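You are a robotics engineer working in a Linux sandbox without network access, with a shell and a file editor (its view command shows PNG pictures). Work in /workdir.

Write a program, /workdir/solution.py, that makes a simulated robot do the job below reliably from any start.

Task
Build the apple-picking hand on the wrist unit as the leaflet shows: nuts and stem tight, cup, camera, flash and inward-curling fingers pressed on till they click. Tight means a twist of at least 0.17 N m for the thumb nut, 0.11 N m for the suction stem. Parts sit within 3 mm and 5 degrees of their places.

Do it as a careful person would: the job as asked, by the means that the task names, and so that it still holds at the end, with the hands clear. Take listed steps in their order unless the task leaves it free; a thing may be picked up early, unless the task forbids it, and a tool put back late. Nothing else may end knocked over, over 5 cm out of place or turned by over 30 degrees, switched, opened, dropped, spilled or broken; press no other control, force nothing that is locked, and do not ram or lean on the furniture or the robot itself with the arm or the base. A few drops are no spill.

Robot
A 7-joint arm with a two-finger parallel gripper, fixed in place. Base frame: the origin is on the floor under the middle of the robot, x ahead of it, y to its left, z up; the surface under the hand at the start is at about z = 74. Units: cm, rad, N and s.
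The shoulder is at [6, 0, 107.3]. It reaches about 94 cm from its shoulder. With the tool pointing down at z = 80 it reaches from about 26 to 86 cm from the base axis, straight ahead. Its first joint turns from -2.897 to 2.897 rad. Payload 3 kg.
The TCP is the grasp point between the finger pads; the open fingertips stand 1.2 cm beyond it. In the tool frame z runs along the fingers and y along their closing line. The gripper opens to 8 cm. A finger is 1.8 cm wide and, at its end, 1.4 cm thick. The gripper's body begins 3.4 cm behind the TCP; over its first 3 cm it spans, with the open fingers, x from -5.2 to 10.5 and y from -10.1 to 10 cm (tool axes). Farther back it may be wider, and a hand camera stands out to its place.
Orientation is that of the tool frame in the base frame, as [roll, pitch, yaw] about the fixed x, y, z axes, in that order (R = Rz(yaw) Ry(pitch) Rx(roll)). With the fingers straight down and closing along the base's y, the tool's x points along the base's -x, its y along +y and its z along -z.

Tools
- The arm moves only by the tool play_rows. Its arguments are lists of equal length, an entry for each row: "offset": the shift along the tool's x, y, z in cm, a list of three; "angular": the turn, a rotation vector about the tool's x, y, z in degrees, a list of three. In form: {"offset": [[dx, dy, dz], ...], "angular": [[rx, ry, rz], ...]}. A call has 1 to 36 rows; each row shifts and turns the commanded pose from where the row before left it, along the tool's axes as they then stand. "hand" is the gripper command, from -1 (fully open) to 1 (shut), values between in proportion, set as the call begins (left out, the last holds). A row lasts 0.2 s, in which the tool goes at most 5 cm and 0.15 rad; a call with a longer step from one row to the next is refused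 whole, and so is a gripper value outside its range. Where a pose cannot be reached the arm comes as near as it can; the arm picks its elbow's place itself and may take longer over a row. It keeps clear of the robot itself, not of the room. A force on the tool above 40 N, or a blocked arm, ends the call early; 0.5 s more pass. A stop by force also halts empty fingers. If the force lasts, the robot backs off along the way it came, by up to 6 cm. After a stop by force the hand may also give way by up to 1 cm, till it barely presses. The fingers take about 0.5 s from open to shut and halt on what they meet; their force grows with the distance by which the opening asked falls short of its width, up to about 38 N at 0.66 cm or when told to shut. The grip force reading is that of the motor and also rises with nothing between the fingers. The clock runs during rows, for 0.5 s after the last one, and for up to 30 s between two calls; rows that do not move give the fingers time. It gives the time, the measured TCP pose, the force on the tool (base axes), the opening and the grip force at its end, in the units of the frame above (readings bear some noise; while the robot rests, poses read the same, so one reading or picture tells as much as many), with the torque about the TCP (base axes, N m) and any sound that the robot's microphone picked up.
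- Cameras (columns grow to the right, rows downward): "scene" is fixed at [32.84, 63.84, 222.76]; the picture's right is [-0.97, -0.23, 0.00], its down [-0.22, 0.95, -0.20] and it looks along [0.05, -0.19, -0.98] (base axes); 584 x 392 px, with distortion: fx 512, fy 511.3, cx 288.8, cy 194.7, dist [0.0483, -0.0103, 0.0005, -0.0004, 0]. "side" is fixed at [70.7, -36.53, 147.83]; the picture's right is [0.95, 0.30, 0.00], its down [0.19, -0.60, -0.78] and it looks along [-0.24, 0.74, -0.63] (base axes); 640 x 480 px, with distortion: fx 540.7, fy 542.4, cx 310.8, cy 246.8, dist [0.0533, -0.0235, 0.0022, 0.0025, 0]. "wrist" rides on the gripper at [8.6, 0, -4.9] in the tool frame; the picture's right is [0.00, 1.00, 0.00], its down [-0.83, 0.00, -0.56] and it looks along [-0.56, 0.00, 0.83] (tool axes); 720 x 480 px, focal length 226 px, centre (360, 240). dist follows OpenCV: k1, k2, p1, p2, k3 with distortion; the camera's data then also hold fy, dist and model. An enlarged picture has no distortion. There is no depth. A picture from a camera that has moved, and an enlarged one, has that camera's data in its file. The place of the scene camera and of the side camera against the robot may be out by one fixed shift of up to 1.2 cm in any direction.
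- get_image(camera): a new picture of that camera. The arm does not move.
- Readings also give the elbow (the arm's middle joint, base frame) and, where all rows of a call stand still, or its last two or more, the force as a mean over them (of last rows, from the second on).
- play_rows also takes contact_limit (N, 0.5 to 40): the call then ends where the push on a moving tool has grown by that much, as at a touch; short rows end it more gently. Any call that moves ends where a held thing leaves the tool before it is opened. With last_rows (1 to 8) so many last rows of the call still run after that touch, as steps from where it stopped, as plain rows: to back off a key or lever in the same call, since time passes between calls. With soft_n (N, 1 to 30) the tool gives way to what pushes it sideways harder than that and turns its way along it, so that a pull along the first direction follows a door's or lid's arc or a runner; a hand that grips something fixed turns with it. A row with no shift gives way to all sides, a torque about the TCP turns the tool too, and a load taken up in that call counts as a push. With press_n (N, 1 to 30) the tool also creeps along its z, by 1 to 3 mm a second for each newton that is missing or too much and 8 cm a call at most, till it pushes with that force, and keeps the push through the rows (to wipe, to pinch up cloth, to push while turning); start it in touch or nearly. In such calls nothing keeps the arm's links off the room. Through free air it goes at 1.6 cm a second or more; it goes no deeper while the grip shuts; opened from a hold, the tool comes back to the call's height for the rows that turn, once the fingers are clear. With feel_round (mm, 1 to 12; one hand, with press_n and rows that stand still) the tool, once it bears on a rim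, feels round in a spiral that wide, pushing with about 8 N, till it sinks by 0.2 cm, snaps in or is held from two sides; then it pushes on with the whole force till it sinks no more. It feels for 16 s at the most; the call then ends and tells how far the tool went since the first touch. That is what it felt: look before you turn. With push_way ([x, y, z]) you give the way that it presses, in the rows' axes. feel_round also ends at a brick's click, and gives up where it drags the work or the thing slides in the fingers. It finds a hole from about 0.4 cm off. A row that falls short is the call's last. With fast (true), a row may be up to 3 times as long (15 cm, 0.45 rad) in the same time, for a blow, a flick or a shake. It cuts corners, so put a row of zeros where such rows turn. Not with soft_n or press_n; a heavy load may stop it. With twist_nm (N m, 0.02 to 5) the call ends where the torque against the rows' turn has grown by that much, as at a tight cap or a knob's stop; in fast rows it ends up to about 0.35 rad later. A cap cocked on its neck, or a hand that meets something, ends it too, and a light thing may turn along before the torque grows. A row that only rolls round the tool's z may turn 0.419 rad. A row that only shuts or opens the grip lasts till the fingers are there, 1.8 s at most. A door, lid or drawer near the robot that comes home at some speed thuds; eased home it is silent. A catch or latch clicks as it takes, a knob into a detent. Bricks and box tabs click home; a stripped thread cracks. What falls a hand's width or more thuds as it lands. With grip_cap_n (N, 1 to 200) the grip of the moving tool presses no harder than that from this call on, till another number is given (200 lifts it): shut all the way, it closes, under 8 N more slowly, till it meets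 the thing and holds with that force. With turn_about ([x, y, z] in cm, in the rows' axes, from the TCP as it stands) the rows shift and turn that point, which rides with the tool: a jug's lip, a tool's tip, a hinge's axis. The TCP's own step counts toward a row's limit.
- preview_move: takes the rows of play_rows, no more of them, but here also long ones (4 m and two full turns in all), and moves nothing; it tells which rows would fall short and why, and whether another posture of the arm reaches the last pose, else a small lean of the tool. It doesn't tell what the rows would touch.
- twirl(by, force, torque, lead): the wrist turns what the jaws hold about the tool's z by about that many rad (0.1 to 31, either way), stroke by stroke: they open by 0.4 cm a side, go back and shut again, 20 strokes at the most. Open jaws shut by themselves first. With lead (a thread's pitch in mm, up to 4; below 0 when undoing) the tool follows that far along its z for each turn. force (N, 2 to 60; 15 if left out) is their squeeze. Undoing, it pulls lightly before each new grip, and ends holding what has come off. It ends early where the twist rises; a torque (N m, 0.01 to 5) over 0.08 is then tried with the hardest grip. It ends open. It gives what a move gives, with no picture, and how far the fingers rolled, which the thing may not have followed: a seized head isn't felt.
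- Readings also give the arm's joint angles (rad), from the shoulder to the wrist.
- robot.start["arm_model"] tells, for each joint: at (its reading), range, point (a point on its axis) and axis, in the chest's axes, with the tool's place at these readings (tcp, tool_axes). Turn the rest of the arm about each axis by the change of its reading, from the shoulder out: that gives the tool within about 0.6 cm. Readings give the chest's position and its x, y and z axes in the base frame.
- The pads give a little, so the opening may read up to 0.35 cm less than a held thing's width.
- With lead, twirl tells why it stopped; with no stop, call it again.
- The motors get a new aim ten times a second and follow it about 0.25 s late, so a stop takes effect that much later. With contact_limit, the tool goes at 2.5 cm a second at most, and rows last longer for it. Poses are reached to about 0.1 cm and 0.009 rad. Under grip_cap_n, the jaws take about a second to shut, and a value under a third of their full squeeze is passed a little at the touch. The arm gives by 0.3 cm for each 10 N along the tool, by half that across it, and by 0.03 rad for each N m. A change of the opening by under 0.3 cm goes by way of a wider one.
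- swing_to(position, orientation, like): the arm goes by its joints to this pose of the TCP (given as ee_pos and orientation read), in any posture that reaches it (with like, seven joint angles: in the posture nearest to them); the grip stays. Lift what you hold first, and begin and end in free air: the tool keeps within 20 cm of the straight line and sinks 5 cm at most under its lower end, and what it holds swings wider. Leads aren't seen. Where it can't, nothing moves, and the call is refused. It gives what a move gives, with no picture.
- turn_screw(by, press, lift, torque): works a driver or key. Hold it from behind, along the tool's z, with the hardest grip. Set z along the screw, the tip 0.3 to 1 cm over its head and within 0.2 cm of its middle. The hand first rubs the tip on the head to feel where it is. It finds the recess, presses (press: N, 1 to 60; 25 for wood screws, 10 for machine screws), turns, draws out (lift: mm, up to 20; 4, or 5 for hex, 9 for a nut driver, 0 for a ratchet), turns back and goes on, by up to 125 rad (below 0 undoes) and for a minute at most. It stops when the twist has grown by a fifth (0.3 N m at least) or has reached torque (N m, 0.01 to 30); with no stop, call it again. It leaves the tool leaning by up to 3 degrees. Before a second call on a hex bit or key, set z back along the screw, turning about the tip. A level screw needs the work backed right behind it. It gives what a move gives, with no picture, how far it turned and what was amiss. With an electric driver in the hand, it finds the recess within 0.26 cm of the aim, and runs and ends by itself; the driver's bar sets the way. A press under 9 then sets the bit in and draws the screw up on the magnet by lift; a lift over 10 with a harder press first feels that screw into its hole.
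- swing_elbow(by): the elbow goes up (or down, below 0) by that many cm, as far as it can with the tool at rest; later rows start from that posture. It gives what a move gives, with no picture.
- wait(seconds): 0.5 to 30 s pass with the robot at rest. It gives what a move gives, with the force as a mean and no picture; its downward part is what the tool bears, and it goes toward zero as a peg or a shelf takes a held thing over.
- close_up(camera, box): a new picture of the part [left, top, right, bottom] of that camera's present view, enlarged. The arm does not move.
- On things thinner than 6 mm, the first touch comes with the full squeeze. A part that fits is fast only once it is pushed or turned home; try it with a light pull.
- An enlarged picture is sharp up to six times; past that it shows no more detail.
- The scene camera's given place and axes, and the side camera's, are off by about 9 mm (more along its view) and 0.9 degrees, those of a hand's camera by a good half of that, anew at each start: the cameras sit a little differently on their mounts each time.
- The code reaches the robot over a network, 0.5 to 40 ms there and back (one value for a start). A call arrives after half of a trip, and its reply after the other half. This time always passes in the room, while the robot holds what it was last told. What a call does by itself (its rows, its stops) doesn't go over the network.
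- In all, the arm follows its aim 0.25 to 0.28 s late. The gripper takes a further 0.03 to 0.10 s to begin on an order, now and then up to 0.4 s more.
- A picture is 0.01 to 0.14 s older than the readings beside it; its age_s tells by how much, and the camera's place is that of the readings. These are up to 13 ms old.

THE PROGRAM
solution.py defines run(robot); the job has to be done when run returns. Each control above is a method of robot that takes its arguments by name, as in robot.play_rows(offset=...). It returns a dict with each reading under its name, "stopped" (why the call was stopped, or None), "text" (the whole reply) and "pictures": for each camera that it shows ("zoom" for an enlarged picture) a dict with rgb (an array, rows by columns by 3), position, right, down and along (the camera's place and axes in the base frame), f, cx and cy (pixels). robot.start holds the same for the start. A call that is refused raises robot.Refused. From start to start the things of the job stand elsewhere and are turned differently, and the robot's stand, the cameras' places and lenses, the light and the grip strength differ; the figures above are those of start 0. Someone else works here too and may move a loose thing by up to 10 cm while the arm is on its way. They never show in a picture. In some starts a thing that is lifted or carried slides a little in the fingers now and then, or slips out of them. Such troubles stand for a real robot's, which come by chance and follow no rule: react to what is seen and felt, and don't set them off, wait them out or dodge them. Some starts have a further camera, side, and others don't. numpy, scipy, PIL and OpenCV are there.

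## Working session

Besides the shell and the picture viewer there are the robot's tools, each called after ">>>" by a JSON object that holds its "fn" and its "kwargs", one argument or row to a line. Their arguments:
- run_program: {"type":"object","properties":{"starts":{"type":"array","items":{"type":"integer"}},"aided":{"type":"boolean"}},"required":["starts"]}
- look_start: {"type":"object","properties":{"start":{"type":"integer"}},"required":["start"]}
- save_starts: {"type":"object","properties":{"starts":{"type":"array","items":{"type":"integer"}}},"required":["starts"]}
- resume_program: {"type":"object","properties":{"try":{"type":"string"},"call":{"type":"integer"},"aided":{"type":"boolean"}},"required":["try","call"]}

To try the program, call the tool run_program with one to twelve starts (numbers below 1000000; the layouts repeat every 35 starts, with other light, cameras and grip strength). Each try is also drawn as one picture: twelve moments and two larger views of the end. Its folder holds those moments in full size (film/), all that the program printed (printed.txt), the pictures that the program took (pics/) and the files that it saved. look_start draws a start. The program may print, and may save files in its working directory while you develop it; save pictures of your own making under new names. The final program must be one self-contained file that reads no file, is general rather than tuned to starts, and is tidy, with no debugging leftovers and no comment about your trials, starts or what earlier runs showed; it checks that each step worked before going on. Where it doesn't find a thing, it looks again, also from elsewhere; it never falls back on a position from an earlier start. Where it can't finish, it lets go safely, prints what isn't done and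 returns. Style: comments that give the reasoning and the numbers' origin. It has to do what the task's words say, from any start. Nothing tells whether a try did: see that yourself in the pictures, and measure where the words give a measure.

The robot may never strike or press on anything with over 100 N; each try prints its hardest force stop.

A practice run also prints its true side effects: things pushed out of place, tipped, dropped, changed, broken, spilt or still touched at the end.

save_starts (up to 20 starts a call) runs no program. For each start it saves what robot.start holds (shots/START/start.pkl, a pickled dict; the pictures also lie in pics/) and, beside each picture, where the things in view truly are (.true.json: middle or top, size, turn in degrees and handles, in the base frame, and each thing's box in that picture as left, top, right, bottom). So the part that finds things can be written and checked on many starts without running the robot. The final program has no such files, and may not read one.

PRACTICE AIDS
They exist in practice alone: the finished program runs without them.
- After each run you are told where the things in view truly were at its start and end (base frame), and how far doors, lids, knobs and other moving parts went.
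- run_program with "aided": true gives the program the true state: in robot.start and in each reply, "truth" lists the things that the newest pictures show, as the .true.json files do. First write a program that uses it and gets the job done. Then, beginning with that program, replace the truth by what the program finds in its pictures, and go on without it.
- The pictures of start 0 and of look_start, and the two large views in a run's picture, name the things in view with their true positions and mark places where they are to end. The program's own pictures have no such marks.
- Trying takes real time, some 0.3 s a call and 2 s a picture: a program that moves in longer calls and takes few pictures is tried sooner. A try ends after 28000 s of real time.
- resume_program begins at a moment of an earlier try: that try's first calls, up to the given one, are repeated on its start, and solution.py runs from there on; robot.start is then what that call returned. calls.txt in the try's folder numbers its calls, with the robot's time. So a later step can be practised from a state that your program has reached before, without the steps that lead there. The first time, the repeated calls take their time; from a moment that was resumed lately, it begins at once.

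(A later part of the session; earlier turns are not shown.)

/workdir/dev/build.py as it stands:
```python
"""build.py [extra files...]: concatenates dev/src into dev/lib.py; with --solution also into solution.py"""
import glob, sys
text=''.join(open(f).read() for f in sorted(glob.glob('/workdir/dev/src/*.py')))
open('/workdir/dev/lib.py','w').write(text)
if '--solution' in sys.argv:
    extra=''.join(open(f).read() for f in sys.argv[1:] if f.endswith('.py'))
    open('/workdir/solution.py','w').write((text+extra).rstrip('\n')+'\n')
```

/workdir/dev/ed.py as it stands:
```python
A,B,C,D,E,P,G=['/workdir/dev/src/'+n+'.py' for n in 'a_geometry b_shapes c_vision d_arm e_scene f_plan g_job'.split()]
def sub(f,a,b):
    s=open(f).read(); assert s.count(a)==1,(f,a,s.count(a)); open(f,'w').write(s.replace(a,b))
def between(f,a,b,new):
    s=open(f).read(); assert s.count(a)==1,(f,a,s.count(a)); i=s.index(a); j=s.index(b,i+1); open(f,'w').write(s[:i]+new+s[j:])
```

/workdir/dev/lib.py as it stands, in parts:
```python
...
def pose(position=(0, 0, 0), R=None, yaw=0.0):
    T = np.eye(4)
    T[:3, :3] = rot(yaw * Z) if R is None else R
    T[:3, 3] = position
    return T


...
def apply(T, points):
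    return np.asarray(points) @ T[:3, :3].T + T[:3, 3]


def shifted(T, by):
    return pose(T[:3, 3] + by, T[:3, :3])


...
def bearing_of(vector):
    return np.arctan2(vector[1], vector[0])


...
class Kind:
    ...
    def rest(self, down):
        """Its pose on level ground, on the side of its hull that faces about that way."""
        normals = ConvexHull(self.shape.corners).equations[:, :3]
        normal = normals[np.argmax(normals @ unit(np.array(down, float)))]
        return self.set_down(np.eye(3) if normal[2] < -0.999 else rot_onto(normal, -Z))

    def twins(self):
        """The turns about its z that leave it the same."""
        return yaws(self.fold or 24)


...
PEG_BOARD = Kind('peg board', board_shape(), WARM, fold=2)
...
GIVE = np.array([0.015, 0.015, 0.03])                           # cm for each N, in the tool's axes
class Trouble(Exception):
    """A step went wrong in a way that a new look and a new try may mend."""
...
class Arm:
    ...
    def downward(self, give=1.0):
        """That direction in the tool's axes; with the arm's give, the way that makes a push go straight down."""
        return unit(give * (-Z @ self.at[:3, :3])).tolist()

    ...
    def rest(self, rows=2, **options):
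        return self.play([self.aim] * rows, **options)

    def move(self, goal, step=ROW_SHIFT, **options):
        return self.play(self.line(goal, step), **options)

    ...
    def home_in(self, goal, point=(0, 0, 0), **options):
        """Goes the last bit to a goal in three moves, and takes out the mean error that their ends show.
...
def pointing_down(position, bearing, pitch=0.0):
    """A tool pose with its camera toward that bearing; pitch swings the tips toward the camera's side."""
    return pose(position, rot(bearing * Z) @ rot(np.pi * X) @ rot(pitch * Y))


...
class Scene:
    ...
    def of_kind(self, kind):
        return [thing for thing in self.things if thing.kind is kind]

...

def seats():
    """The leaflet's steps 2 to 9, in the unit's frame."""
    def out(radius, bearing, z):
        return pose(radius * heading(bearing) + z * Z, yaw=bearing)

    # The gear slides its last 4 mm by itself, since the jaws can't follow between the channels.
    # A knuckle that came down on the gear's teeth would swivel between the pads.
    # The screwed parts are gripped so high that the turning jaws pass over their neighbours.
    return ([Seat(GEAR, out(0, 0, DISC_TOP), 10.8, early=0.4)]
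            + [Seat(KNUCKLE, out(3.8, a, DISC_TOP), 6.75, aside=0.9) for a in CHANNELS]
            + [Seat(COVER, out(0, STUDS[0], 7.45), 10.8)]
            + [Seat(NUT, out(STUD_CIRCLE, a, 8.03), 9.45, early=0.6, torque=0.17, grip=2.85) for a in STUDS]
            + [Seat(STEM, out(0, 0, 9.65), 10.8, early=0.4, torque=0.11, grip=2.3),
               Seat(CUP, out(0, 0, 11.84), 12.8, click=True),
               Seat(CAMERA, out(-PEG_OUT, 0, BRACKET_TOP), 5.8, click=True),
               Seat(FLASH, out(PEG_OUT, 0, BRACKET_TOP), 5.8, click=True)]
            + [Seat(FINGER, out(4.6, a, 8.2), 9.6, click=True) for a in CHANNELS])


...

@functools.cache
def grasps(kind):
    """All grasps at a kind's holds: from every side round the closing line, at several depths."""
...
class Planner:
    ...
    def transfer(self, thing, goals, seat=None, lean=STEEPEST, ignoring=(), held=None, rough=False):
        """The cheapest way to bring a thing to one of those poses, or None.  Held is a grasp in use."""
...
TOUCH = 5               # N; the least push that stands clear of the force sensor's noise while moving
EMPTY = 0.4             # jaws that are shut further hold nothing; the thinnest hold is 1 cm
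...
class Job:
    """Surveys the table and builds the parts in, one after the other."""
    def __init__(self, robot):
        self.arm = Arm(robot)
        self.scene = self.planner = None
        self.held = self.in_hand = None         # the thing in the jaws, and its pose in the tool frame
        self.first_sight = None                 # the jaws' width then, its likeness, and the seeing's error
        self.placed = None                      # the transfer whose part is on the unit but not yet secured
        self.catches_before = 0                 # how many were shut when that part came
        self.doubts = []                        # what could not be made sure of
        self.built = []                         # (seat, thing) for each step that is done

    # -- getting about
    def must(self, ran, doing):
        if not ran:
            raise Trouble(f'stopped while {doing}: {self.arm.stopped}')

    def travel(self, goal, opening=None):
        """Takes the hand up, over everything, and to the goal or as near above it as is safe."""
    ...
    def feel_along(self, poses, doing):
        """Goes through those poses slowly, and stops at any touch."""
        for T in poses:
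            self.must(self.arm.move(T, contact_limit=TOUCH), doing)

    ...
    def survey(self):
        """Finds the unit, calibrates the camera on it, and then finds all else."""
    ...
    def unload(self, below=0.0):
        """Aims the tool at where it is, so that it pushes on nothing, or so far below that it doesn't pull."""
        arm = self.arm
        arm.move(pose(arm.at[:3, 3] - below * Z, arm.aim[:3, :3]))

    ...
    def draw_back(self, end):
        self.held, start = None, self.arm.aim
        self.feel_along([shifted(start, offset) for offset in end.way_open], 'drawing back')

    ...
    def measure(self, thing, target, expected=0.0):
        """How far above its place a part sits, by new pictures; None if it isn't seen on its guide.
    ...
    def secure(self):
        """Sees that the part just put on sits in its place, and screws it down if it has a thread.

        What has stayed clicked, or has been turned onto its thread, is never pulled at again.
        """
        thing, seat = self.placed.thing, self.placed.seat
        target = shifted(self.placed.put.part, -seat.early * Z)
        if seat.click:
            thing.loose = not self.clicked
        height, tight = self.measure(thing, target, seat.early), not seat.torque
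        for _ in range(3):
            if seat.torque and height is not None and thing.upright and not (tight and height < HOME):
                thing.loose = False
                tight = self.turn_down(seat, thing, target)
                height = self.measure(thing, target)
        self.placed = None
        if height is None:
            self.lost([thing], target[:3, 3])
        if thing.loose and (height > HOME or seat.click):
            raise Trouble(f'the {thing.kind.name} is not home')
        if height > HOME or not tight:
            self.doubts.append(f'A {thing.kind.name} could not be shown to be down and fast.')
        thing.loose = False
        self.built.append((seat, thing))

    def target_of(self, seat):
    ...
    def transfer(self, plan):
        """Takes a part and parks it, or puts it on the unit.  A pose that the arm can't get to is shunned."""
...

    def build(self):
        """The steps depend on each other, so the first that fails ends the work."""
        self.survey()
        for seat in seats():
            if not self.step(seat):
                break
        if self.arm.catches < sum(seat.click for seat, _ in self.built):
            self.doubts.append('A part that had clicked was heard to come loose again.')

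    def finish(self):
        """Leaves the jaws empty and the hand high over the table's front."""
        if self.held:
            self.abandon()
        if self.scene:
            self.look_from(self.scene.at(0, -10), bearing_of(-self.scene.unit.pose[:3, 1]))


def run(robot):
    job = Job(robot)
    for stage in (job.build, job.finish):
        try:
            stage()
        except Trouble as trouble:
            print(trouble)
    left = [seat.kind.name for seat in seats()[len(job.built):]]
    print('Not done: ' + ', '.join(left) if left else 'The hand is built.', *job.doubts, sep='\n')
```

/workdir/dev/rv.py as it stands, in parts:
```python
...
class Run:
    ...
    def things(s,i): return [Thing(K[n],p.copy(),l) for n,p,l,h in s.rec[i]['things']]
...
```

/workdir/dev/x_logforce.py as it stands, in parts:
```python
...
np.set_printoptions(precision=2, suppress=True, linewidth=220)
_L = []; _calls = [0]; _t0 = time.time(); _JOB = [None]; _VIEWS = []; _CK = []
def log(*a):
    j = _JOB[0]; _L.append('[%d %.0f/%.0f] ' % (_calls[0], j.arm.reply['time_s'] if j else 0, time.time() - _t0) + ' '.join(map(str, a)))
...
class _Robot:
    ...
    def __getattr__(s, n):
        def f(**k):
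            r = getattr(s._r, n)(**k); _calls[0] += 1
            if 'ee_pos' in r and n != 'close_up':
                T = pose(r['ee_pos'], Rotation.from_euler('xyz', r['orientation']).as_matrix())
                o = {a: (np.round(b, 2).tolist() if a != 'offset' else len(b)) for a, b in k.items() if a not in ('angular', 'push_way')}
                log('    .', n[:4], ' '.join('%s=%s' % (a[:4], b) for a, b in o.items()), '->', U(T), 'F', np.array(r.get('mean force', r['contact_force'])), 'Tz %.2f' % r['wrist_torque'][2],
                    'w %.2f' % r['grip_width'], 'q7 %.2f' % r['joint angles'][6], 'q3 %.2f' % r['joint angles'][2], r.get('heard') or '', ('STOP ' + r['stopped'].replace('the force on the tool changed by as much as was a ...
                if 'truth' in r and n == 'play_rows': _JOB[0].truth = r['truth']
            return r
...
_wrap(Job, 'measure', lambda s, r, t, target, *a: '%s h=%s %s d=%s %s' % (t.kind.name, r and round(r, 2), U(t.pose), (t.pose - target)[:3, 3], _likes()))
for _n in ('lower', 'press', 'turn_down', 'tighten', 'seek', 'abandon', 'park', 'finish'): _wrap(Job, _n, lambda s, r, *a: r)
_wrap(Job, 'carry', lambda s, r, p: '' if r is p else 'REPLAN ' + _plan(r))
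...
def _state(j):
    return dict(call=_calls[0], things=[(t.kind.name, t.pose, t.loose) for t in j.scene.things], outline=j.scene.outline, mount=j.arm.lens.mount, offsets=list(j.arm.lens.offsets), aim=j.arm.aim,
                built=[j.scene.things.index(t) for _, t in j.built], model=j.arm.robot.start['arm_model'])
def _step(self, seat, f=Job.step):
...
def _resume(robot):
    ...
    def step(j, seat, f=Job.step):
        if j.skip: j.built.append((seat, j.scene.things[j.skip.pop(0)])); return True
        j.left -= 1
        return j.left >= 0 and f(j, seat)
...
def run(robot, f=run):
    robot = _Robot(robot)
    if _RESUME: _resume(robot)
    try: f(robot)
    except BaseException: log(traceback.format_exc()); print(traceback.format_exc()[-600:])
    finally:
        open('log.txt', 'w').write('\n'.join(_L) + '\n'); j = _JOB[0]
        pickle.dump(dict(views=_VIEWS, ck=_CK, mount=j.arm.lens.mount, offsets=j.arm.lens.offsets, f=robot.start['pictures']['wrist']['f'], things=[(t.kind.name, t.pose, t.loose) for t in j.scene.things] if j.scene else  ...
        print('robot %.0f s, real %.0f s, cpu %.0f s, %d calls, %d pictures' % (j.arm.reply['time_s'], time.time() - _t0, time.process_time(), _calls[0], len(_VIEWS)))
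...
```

```bash
cd /workdir/dev; sed -n '/    def transfer/,/    def safe_heights/p' src/f_plan.py
```

```text
    def transfer(self, thing, goals, seat=None, lean=STEEPEST, ignoring=(), held=None, rough=False):
        """The cheapest way to bring a thing to one of those poses, or None.  Held is a grasp in use."""
        scene, kind, up = self.scene, thing.kind, [4 * Z]
        goal, at_pick = Thing(kind, goals[0]), scene.besides(thing, *ignoring)
        at_put = at_pick if seat else scene.besides(thing)
        # On the unit the part is meant to touch what is built; only loose things hinder it there.
        if not Obstacles([t for t in at_put if t.loose or not seat], goal.place).lets_out(goal, up):
            return None
        put_site = Site(kind, goals, Obstacles(at_put, goal.place, scene.table), [up], lean, False, not (seat or rough))
        pick_site = Site(kind, thing.pose @ kind.twins()[:1 if rough else None],
                         Obstacles(at_pick, thing.place, scene.table), [up], STEEPEST, True)
        if not held and not pick_site.around.lets_out(thing, up):   # first out sideways from under a bracket
            outward = bearing_of(thing.place - scene.unit.place)
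            slides = [[0.3 * Z, 0.3 * Z + 4 * heading(outward + a * DEG)] for a in (0, 30, -30, 60, -60, 90, -90)]
            pick_site.ways = [way for way in slides if pick_site.around.lets_out(thing, way)][:3]

        ranked = []
        for grasp in [held] if held else rough_grasps(thing) if rough else grasps(kind):
            least_pick = 0 if held else min((cost for cost, *_ in pick_site.stances(grasp)), default=np.inf)
            least_put = min((cost for cost, *_ in put_site.stances(grasp)), default=np.inf)
            ranked.append((grasp.cost + least_pick + least_put, least_put, grasp))
        best, bound, patience = None, 35.0, 8
        for least, least_put, grasp in sorted(ranked, key=lambda entry: entry[0]):
            patience -= bool(best)
            if least > bound - 0.3 or patience < 0:
                break
            pick = None if held else self._best_end(pick_site, grasp, bound - grasp.cost - least_put)
            spent = grasp.cost + (pick.cost if pick else 0)
            put = (held or pick) and self._best_end(put_site, grasp, bound - spent)
            if put:
                best, bound = Transfer(thing, grasp, pick, put, seat), spent + put.cost
        return best

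    def _comfort(self, thing, spots):
        """How far spots are from other things and from the table's edge, less what they lack of easy reach."""
        points = np.concatenate([other.skin[::8, :2] for other in self.scene.besides(thing)])
        room = np.minimum([norm(points - spot[:2]).min(initial=20) for spot in spots], 1.5 * self.scene.inland(spots))
        return room - 2 * np.maximum(0, np.abs(norm((spots - self.arm.shoulder)[:, :2]) - 55) - 15)

    def free_spots(self, thing):
        """A few spots of bare table, as roomy and as near to this thing as may be; new ones if its own has failed."""
        spots = grid(self.scene.unit.place, 55, 2.0)
        spots = spots[(self.scene.inland(spots) > 8) & (norm(spots - thing.place) > 12 * (thing.parked > 1))]
        worth = self._comfort(thing, spots) - 0.1 * norm(spots - thing.place)
        chosen = []
        for _ in range(3):
            chosen.append(spots[np.argmax(worth)])
            worth[norm(spots - chosen[-1]) < 10] = -np.inf
        return chosen

    def _has_room(self, T, around, opening):
        """Whether the hand takes that pose with ease and gets out of it upward."""
        return (self.arm.strain(T) < 2.5 and around.links_clear(T, self.arm.posture(T[:3, 3], T[:3, 2]))
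                and around.hand_gap(T, opening, opening, [Z]) > 0)

    def parking(self, thing, rests, **terms):
        """A transfer that sets a thing down on a free spot, in the first of those attitudes that can be had.

        A part is stood up by a hand that leans over its top end, camera first; a lying one is pointed to suit.
        """
        for rest, spot in itertools.product(rests, self.free_spots(thing)):
            goals = pose(spot) @ yaws(24) @ thing.kind.set_down(rest[:3, :3])
            if abs(rest[2, 2]) < 0.8:
                around = Obstacles(self.scene.besides(thing), spot)
                tops = [spot + Z + thing.kind.shape.radius * T[:3, 2] * (1, 1, 0) for T in goals]
                goals = goals[[self._has_room(pointing_down(top, bearing_of(top - spot), -30 * DEG), around, 4.0)
                               for top in tops]]
            plan = len(goals) and self.transfer(thing, goals, **terms)
            if plan:
                return plan
        return None

    def drag(self, thing):
        """A way to draw a part that the jaws can't get round toward more room or easier reach; or None."""
        scene, skin = self.scene, thing.skin
        around = Obstacles(scene.besides(thing), thing.place, scene.table)
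        top = skin[np.argmax(skin[:, 2] - 0.7 * norm((skin - skin.mean(0))[:, :2]))]
        runs = 6 * yaws(16)[:, :3, 0]
        runs = [run for run in runs[np.argsort(-self._comfort(thing, top + runs))[:7]]
                if around.lets_out(thing, [0.3 * Z, 0.3 * Z + run])]
        for pitch, run, bearing in itertools.product((0, 20, -20, 40, -40), runs[:3], range(0, 360, 15)):
            T = pointing_down(top, bearing * DEG, pitch * DEG) @ pose((PAD[0] * np.sign(pitch), 0, -PAD[2]))
            if self._has_room(T, around, 0) and all(around.hand_gap(at, 0, 0, [run]) > 0 for at in (T, shifted(T, Z))):
                return Drag(thing, T, run)
        return None

    def _hinders(self, other, plan):
        """Whether the hand or the part would meet that other thing in a transfer."""
        for end in (plan.pick, plan.put):
            alone, T = Obstacles([other], end.pose[:3, 3]), end.pose
            if not (alone.links_clear(T, self.arm.posture(T[:3, 3], T[:3, 2]))
                    and alone.hand_gap(T, end.opening, end.opening, end.way_open) > 0
                    and alone.hand_gap(T, plan.grasp.width, plan.grasp.width, end.way_laden) > 0
                    and alone.lets_out(Thing(plan.thing.kind, end.part), end.way_laden)):
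                return True
        return False

    def _first_of(self, attempts, waiting):
        """The first attempt's transfer that can be had; or one that takes away a loose part which bars it."""
        loose = [thing for thing in self.scene.besides(*waiting) if thing.loose and thing.parked < 2]
        for attempt in attempts:
            plan = attempt(ignoring=())
            bold = attempt(ignoring=loose) if plan is None and loose and len(waiting) < 3 else None
            if bold:                            # it may do to take away the tall ones
                bold = attempt(ignoring=[thing for thing in loose if thing.kind is FINGER]) or bold
                for thing in loose:
                    if plan is None and self._hinders(thing, bold):
                        plan = self._clearing(thing, waiting)
            if plan:
                return plan
        return None

    def _clearing(self, thing, waiting):
        return self._first_of([functools.partial(self.parking, thing, [pose()] + thing.sides()),
                               functools.partial(self.parking, thing, [thing.pose], rough=True)], waiting + [thing])

    def next_move(self, thing, seat, target):
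        """The next move toward seating that thing: the seating itself, or a move that prepares it."""
        if seat.torque:                         # the hand must be free to turn all round the thread
            tools = [pointing_down(apply(target, seat.grip * Z), a) for a in np.arange(24) * TURN / 24]
            for other in self.scene.besides(thing):
                alone = Obstacles([other], target[:3, 3])
                if other.loose and min(alone.hand_gap(T, 2.0, 4.0, [Z]) for T in tools) < 0:
                    return self._clearing(other, [thing])
        seating = functools.partial(self.transfer, thing, shifted(target, seat.early * Z) @ thing.kind.twins(), seat)
        parking = functools.partial(self.parking, thing)
        # A part that can't go on as it is gripped is stood up on a free spot first.  One that can't
        # be stood up from where it is, is laid on its side there, or at least brought there somehow.
        attempts = [functools.partial(seating, 32 * DEG),
                    functools.partial(parking, [] if thing.parked and thing.upright else [pose()]),
                    seating,
                    functools.partial(parking, thing.sides()),
                    functools.partial(parking, [] if thing.parked else [thing.pose], rough=True)]
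        return self._first_of(attempts, [thing]) or (None if thing.parked else self.drag(thing))

    def safe_heights(self, path, opening, held=None, in_hand=None):
```

```bash
cd /workdir/dev; cat > e2.py <<'E'
from ed import *
sub(G,"        self.built = []                         # (seat, thing) for each step that is done\n","        self.built = {}                         # the thing in each seat that is done\n")
sub(G,"        self.built.append((seat, thing))\n","        self.built[seat] = thing\n")
between(G,"    def build(self):","    def finish(",'''    def press_again(self, seat):
        """Grips a part where it sits and presses it on once more.  One that is gone is built in anew."""
        arm, thing = self.arm, self.built[seat]
        plan = self.planner.transfer(thing, thing.pose @ thing.kind.twins(), seat)
        if not plan:
            raise Trouble('there is no room to grip it again')
        end = plan.put
        before = shifted(end.pose, end.way_open[-1])
        self.travel(before, end.opening)
        if self.measure(thing, end.part) is None:
            self.scene.things.remove(self.built.pop(seat))
            self.step(seat)
            return
        self.travel(before)
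        self.feel_along([before], 'coming down')
        self.must(arm.home_in(end.pose, contact_limit=TOUCH), 'coming down')
        arm.rest(4, opening=0.0)
        if arm.width > EMPTY:
            arm.rest(5, press_n=20, push_way=arm.downward(GIVE))
        self.unload(0.1)
        arm.rest(4, opening=end.opening)
        self.draw_back(end)

    def mend(self):
        """Where a catch was heard to let go, presses one part after the other till it has taken again."""
        pressed = [seat for seat in reversed(self.built) if seat.click]
        for seat in 2 * pressed:
            if self.arm.catches < len(pressed) and seat in self.built:
                try:
                    self.press_again(seat)
                except Trouble as trouble:
                    print(f'{seat.kind.name}: {trouble}')

    def build(self):
        """The steps depend on each other, so the first that fails ends the work."""
        self.survey()
        for seat in seats():
            if not self.step(seat):
                break
            self.mend()
        if self.arm.catches < sum(seat.click for seat in self.built):
            self.doubts.append('A part that had clicked was heard to come loose again.')

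''')
sub(G,"for seat in seats()[len(job.built):]]","for seat in seats() if seat not in job.built]")
sub(P,"def seats():","@functools.cache\ndef seats():")
s=open('x_log.py').read()
s=s.replace("for _, t in j.built]","for t in j.built.values()]").replace("j.built.append((seat, j.scene.things[j.skip.pop(0)]))","j.built[seat] = j.scene.things[j.skip.pop(0)]").replace("'park', 'finish')","'park', 'finish', 'press_again')")
s=s.replace("r.get('heard') or '',","r.get('heard') or '', np.array(r['joint angles']) if 'pop' in str(r.get('heard')) else '',")
s=s.replace("                if 'truth' in r and","                _Q.append((_calls[0], r['joint angles'], T))\n                if 'truth' in r and").replace("_CK = []\n","_CK = []; _Q = []\n").replace("dict(views=_VIEWS,","dict(q=_Q, views=_VIEWS,")
open('x_log.py','w').write(s)
E
python3 e2.py; cat > x_force.py <<'E'
def _mend2(self, f=Job.mend):
    f(self)
    if len(self.built) == 15 and not self.scene.of_kind(PEG_BOARD):
        arm = self.arm; th = self.built[seats()[12]]
        T = pointing_down(apply(th.pose, (-0.3, 3.5, 10.6)), bearing_of(th.pose[:3, 0]))
        T = min((T, T @ pose(yaw=np.pi)), key=arm.strain)
        self.travel(T, 0.0); arm.move(T); log('KNOCK')
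        for k in range(12):
            arm.move(shifted(arm.aim, -0.3 * th.pose[:3, 1]))
            if arm.catches < 6: break
        arm.move(T); f(self); log('MENDED', arm.catches)
        for seat in seats()[9:]: self.press_again(seat)
        log('ALL', arm.catches); f(self)
Job.mend = _mend2
E
cat x_log.py x_force.py > x_logforce.py; cd ..; python3 dev/build.py --solution; python3 dev/lint.py | grep -v "unused  undefined  shadows"; python3 dev/build.py --solution dev/x_logforce.py; python3 -c "import solution"
```

```text
never read: ['_']
long: [] lines 2347
```

>>> {"fn": "run_program", "kwargs": {
  "starts": [24,59,105,113]
}}

```text
start 24: the program ran to its end; ended at 1262 s after 783 calls; force stops 0; side effects: none; picture: runs/033_start24/film.png
truly, at the start (base frame, cm): drive gear middle [34.9, 60.8, 74.8], turned 12.0 degrees; knuckle block middle [58.1, 52.3, 75.9], turned 126.0 degrees; knuckle block middle [52.7, 59.3, 75.9], turned 101.0 degrees; knuckle block middle [22.2, 53.8, 75.9], turned -50.0 degrees; three-armed cover middle [14.6, 65.2, 75.1], turned 172.0 degrees; thumb nut middle [56.1, 27.1, 75.2], turned -147.0 degrees; thumb nut middle [60.7, 14.7, 75.2], turned -159.0 degrees; thumb nut middle [41.8, 19.5, 75.2], turned -134.0 degrees; suction stem middle [43.5, 65.8, 75.6], turned 76.0 degrees; suction cup middle [6.4, 53.9, 75.4], turned 71.0 degrees; fruit camera middle [26.4, 41.9, 75.6], turned -74.0 degrees; flash head middle [58.2, 22.6, 75.6], turned -39.0 degrees; curved finger middle [72.7, 28.4, 79.4], turned -88.0 degrees; curved finger middle [73.0, 43.8, 77.3], turned 19.0 degrees; curved finger middle [48.7, 25.9, 79.4], turned 168.0 degrees
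truly, at the end (base frame, cm): drive gear middle [48.1, 41.0, 80.6], turned -22.0 degrees; knuckle block middle [49.1, 37.3, 81.7], turned -75.0 degrees; knuckle block middle [50.6, 43.6, 81.7], turned 45.0 degrees; knuckle block middle [44.6, 42.0, 81.7], turned 164.0 degrees; three-armed cover middle [49.3, 40.6, 82.5], turned 75.0 degrees; thumb nut middle [52.7, 39.8, 83.3], turned 153.0 degrees; thumb nut middle [44.7, 37.6, 83.3], turned -162.0 degrees; thumb nut middle [46.9, 45.6, 83.3], turned -153.0 degrees; suction stem middle [48.1, 41.0, 85.3], turned 93.0 degrees; suction cup middle [48.1, 41.0, 87.4], turned 27.0 degrees; fruit camera middle [41.2, 47.9, 80.3], turned 135.0 degrees; flash head middle [54.9, 34.1, 80.2], turned -39.0 degrees; curved finger middle [49.3, 36.5, 87.6], turned -75.0 degrees; curved finger middle [43.8, 42.2, 87.6], turned 164.0 degrees; curved finger middle [51.2, 44.2, 87.6], turned 45.0 degrees; peg board middle [71.5, 34.3, 75.1], turned -27.0 degrees
knuckle block: stopped while travelling: stopped in row 1: the held thing left the tool; the commanded pose is now the measured one
knuckle block: stopped while travelling: stopped in row 14: the held thing left the tool; the commanded pose is now the measured one
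knuckle block: the knuckle block has fallen
knuckle block: a knuckle block had to be found again
curved finger: a curved finger had to be found again
The hand is built.
robot 1262 s, real 1130 s, cpu 125 s, 783 calls, 145 pictures

start 59: the program ran to its end; ended at 1481 s after 876 calls; force stops 0; side effects: none; picture: runs/033_start59/film.png
truly, at the start (base frame, cm): drive gear middle [34.9, 60.8, 74.8], turned 12.0 degrees; knuckle block middle [58.1, 52.3, 75.9], turned 126.0 degrees; knuckle block middle [52.7, 59.3, 75.9], turned 101.0 degrees; knuckle block middle [22.2, 53.8, 75.9], turned -50.0 degrees; three-armed cover middle [14.6, 65.2, 75.1], turned 172.0 degrees; thumb nut middle [56.1, 27.1, 75.2], turned -147.0 degrees; thumb nut middle [60.7, 14.7, 75.2], turned -159.0 degrees; thumb nut middle [41.8, 19.5, 75.2], turned -134.0 degrees; suction stem middle [43.5, 65.8, 75.6], turned 76.0 degrees; suction cup middle [6.4, 53.9, 75.4], turned 71.0 degrees; fruit camera middle [26.4, 41.9, 75.6], turned -74.0 degrees; flash head middle [58.2, 22.6, 75.6], turned -39.0 degrees; curved finger middle [72.7, 28.4, 79.4], turned -88.0 degrees; curved finger middle [73.0, 43.8, 77.3], turned 19.0 degrees; curved finger middle [48.7, 25.9, 79.4], turned 168.0 degrees
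truly, at the end (base frame, cm): drive gear middle [48.1, 41.0, 80.6], turned -19.0 degrees; knuckle block middle [50.8, 43.7, 81.7], turned 44.0 degrees; knuckle block middle [44.6, 42.0, 81.7], turned 165.0 degrees; knuckle block middle [49.1, 37.3, 81.7], turned -74.0 degrees; three-armed cover middle [47.8, 42.1, 82.5], turned -165.0 degrees; thumb nut middle [52.7, 39.8, 83.3], turned 151.0 degrees; thumb nut middle [44.7, 37.6, 83.3], turned -162.0 degrees; thumb nut middle [46.9, 45.6, 83.3], turned -170.0 degrees; suction stem middle [48.1, 41.0, 85.3], turned 82.0 degrees; suction cup middle [48.1, 41.0, 87.4], turned 27.0 degrees; fruit camera middle [41.2, 47.9, 80.3], turned 135.0 degrees; flash head middle [54.9, 34.1, 80.2], turned -39.0 degrees; curved finger middle [43.8, 42.2, 87.6], turned 165.0 degrees; curved finger middle [49.3, 36.6, 87.6], turned -74.0 degrees; curved finger middle [51.4, 44.3, 87.6], turned 43.0 degrees; peg board middle [71.7, 34.6, 75.1], turned -29.0 degrees
knuckle block: stopped while rising: stopped in row 4: the held thing left the tool; the commanded pose is now the measured one
three-armed cover: stopped while travelling: stopped in row 9: the held thing left the tool; the commanded pose is now the measured one
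curved finger: stopped while reaching in: stopped in row 1: the arm was blocked (forearm on something outside); the commanded pose is now the measured one
curved finger: stopped while reaching in: stopped in row 1: the arm was blocked (forearm on something outside); the commanded pose is now the measured one
curved finger: a curved finger had to be found again
curved finger: a curved finger had to be found again
curved finger: a curved finger had to be found again
The hand is built.
robot 1481 s, real 1306 s, cpu 178 s, 876 calls, 155 pictures

start 105: the program ran to its end; ended at 1014 s after 656 calls; force stops 0; side effects: none; picture: runs/033_start105/film.png
truly, at the start (base frame, cm): drive gear middle [26.1, 38.5, 74.8], turned 39.0 degrees; knuckle block middle [28.6, 31.1, 75.9], turned 41.0 degrees; knuckle block middle [37.2, 57.7, 75.9], turned -95.0 degrees; knuckle block middle [20.4, 46.1, 75.9], turned -158.0 degrees; three-armed cover middle [27.4, 67.7, 75.1], turned -146.0 degrees; thumb nut middle [32.8, 50.7, 75.2], turned -135.0 degrees; thumb nut middle [85.8, 22.4, 75.2], turned -144.0 degrees; thumb nut middle [44.7, 25.0, 75.2], turned 26.0 degrees; suction stem middle [53.0, 51.3, 75.6], turned -21.0 degrees; suction cup middle [11.1, 70.5, 75.4], turned -45.0 degrees; fruit camera middle [26.6, 48.6, 75.6], turned 4.0 degrees; flash head middle [53.2, 35.5, 75.6], turned 58.0 degrees; curved finger middle [46.9, 30.0, 79.4], turned -153.0 degrees; curved finger middle [73.0, 13.1, 79.4], turned 80.0 degrees; curved finger middle [58.9, 50.1, 79.4], turned -46.0 degrees
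truly, at the end (base frame, cm): drive gear middle [44.6, 44.6, 80.6], turned 8.0 degrees; knuckle block middle [41.0, 45.4, 81.7], turned 165.0 degrees; knuckle block middle [47.2, 47.2, 81.7], turned 45.0 degrees; knuckle block middle [45.5, 40.8, 81.7], turned -75.0 degrees; three-armed cover middle [44.2, 45.7, 82.5], turned -165.0 degrees; thumb nut middle [49.2, 43.3, 83.3], turned -63.0 degrees; thumb nut middle [41.2, 41.1, 83.3], turned -27.0 degrees; thumb nut middle [43.3, 49.2, 83.3], turned 69.0 degrees; suction stem middle [44.6, 44.5, 85.3], turned -78.0 degrees; suction cup middle [44.6, 44.5, 87.4], turned -90.0 degrees; fruit camera middle [37.7, 51.4, 80.3], turned 135.0 degrees; flash head middle [51.4, 37.7, 80.2], turned 88.0 degrees; curved finger middle [40.3, 45.6, 87.6], turned 165.0 degrees; curved finger middle [45.7, 40.0, 87.6], turned -75.0 degrees; curved finger middle [47.8, 47.7, 87.6], turned 45.0 degrees
The hand is built.
robot 1014 s, real 929 s, cpu 50 s, 656 calls, 106 pictures

start 113: the program ran to its end; ended at 979 s after 642 calls; force stops 0; side effects: none; picture: runs/033_start113/film.png
truly, at the start (base frame, cm): drive gear middle [6.4, 47.5, 74.8], turned 50.0 degrees; knuckle block middle [18.9, 50.3, 75.9], turned -151.0 degrees; knuckle block middle [21.3, 33.8, 75.9], turned 87.0 degrees; knuckle block middle [36.0, 32.8, 75.9], turned -8.0 degrees; three-armed cover middle [38.4, 46.6, 75.1], turned 141.0 degrees; thumb nut middle [48.9, 20.0, 75.2], turned 171.0 degrees; thumb nut middle [70.8, 29.9, 75.2], turned -66.0 degrees; thumb nut middle [60.5, 20.8, 75.2], turned 95.0 degrees; suction stem middle [28.1, 51.3, 75.6], turned -178.0 degrees; suction cup middle [33.3, 23.6,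 75.4], turned 26.0 degrees; fruit camera middle [43.8, 24.2, 75.6], turned -5.0 degrees; flash head middle [66.9, 11.5, 75.6], turned 51.0 degrees; curved finger middle [89.0, 19.5, 79.4], turned -177.0 degrees; curved finger middle [51.3, 8.7, 79.4], turned -52.0 degrees; curved finger middle [61.2, 13.7, 79.4], turned -137.0 degrees; hand leaflet middle [70.1, 49.5, 87.3], turned -45.0 degrees
truly, at the end (base frame, cm): drive gear middle [51.6, 30.4, 80.6], turned -9.0 degrees; knuckle block middle [52.6, 26.7, 81.7], turned -75.0 degrees; knuckle block middle [47.9, 31.4, 81.7], turned 165.0 degrees; knuckle block middle [54.2, 33.1, 81.7], turned 45.0 degrees; three-armed cover middle [52.8, 30.0, 82.5], turned 75.0 degrees; thumb nut middle [56.3, 29.2, 83.3], turned -163.0 degrees; thumb nut middle [48.2, 27.0, 83.3], turned -11.0 degrees; thumb nut middle [50.4, 35.0, 83.3], turned 18.0 degrees; suction stem middle [51.6, 30.4, 85.3], turned 152.0 degrees; suction cup middle [51.6, 30.4, 87.4], turned 71.0 degrees; fruit camera middle [44.8, 37.3, 80.3], turned 135.0 degrees; flash head middle [58.5, 23.5, 80.2], turned -143.0 degrees; curved finger middle [52.8, 25.9, 87.6], turned -75.0 degrees; curved finger middle [47.1, 31.7, 87.6], turned 165.0 degrees; curved finger middle [54.8, 33.7, 87.6], turned 44.0 degrees
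The hand is built.
robot 979 s, real 903 s, cpu 48 s, 642 calls, 106 pictures
```

```bash
cd /workdir; ls runs | tail -8; cat dev/x_force.py; grep -n -i -E "KNOCK|press_again|mend" runs/033_start*/log.txt | head -20
```

```text
032_start21
032_start22
032_start23
032_start24
033_start105
033_start113
033_start24
033_start59
def _mend2(self, f=Job.mend):
    f(self)
    if len(self.built) == 15 and not self.scene.of_kind(PEG_BOARD):
        arm = self.arm; th = self.built[seats()[12]]
        T = pointing_down(apply(th.pose, (-0.3, 3.5, 10.6)), bearing_of(th.pose[:3, 0]))
        T = min((T, T @ pose(yaw=np.pi)), key=arm.strain)
        self.travel(T, 0.0); arm.move(T); log('KNOCK')
        for k in range(12):
            arm.move(shifted(arm.aim, -0.3 * th.pose[:3, 1]))
            if arm.catches < 6: break
        arm.move(T); f(self); log('MENDED', arm.catches)
        for seat in seats()[9:]: self.press_again(seat)
        log('ALL', arm.catches); f(self)
Job.mend = _mend2
runs/033_start59/log.txt:1018:[843 1435/1282] press_again None (0s)
runs/033_start59/log.txt:1033:[856 1452/1290] press_again None (0s)
runs/033_start59/log.txt:1051:[874 1478/1305] press_again None (1s)
```

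```bash
cd /workdir; grep -n -i -E "pop|DRAG|blocked" runs/033_start59/log.txt | cut -c1-260 | head -30; echo ----; grep -n -i -E "pop|DRAG|blocked" runs/033_start24/log.txt | cut -c1-260 | head -30
```

```text
864:[713 1148/1077] next_plan == DRAG curved finger from [18.2  14.98  1.26] y-143.0 t85.6 tool [16.24 20.58  4.6 ] y-90.0 t20.0 run [-6.  0.  0.] (25s)
867:[716 1172/1086]     . play offs=2 cont=5 -> [12.27 17.16  6.63] y-89.9 t21.0 F [-0.5  0.1  1. ] Tz -0.02 w 0.00 q7 -0.07 q3 0.21   STOP stopped in row 1: the arm was blocked (forearm on something outside)  
868:[716 1173/1095] next_plan == DRAG curved finger from [18.2  14.98  1.26] y-143.0 t85.6 tool [16.24 20.58  4.6 ] y-90.0 t20.0 run [-6.  0.  0.] (9s)
872:[720 1188/1103]     . play offs=2 cont=5 -> [13.08 17.18  5.78] y-89.9 t21.0 F [ 0.  -0.4 -0.5] Tz -0.01 w 0.00 q7 -0.09 q3 0.21   STOP stopped in row 1: the arm was blocked (forearm on something outside)  
873:[720 1189/1112] next_plan == DRAG curved finger from [18.2  14.98  1.26] y-143.0 t85.6 tool [16.24 20.58  4.6 ] y-90.0 t20.0 run [-6.  0.  0.] (9s)
879:[726 1208/1127]     . play offs=20 pres=3 -> [13.79 17.48  4.24] y-90.8 t21.7 F [-0.2  0.3  0.3] Tz -0.03 w 0.00 q7 -0.08 q3 0.20 pop [ 0.42  0.99  0.2   1.46 -0.22  0.34 -0.08] STOP stopped in row 19: the arm was blocked (forearm on something outside)  
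888:[734 1226/1149] next_plan == DRAG curved finger from [18.42 15.07  1.36] y-146.6 t84.8 tool [16.5  20.58  4.92] y-90.0 t20.0 run [-5.54 -2.3   0.  ] (7s)
----
806:[669 1060/992] next_plan == DRAG curved finger from [18.35 15.08  1.38] y-149.5 t85.8 tool [16.39 20.64  4.85] y-75.0 t20.0 run [-5.54 -2.3   0.  ] (17s)
```

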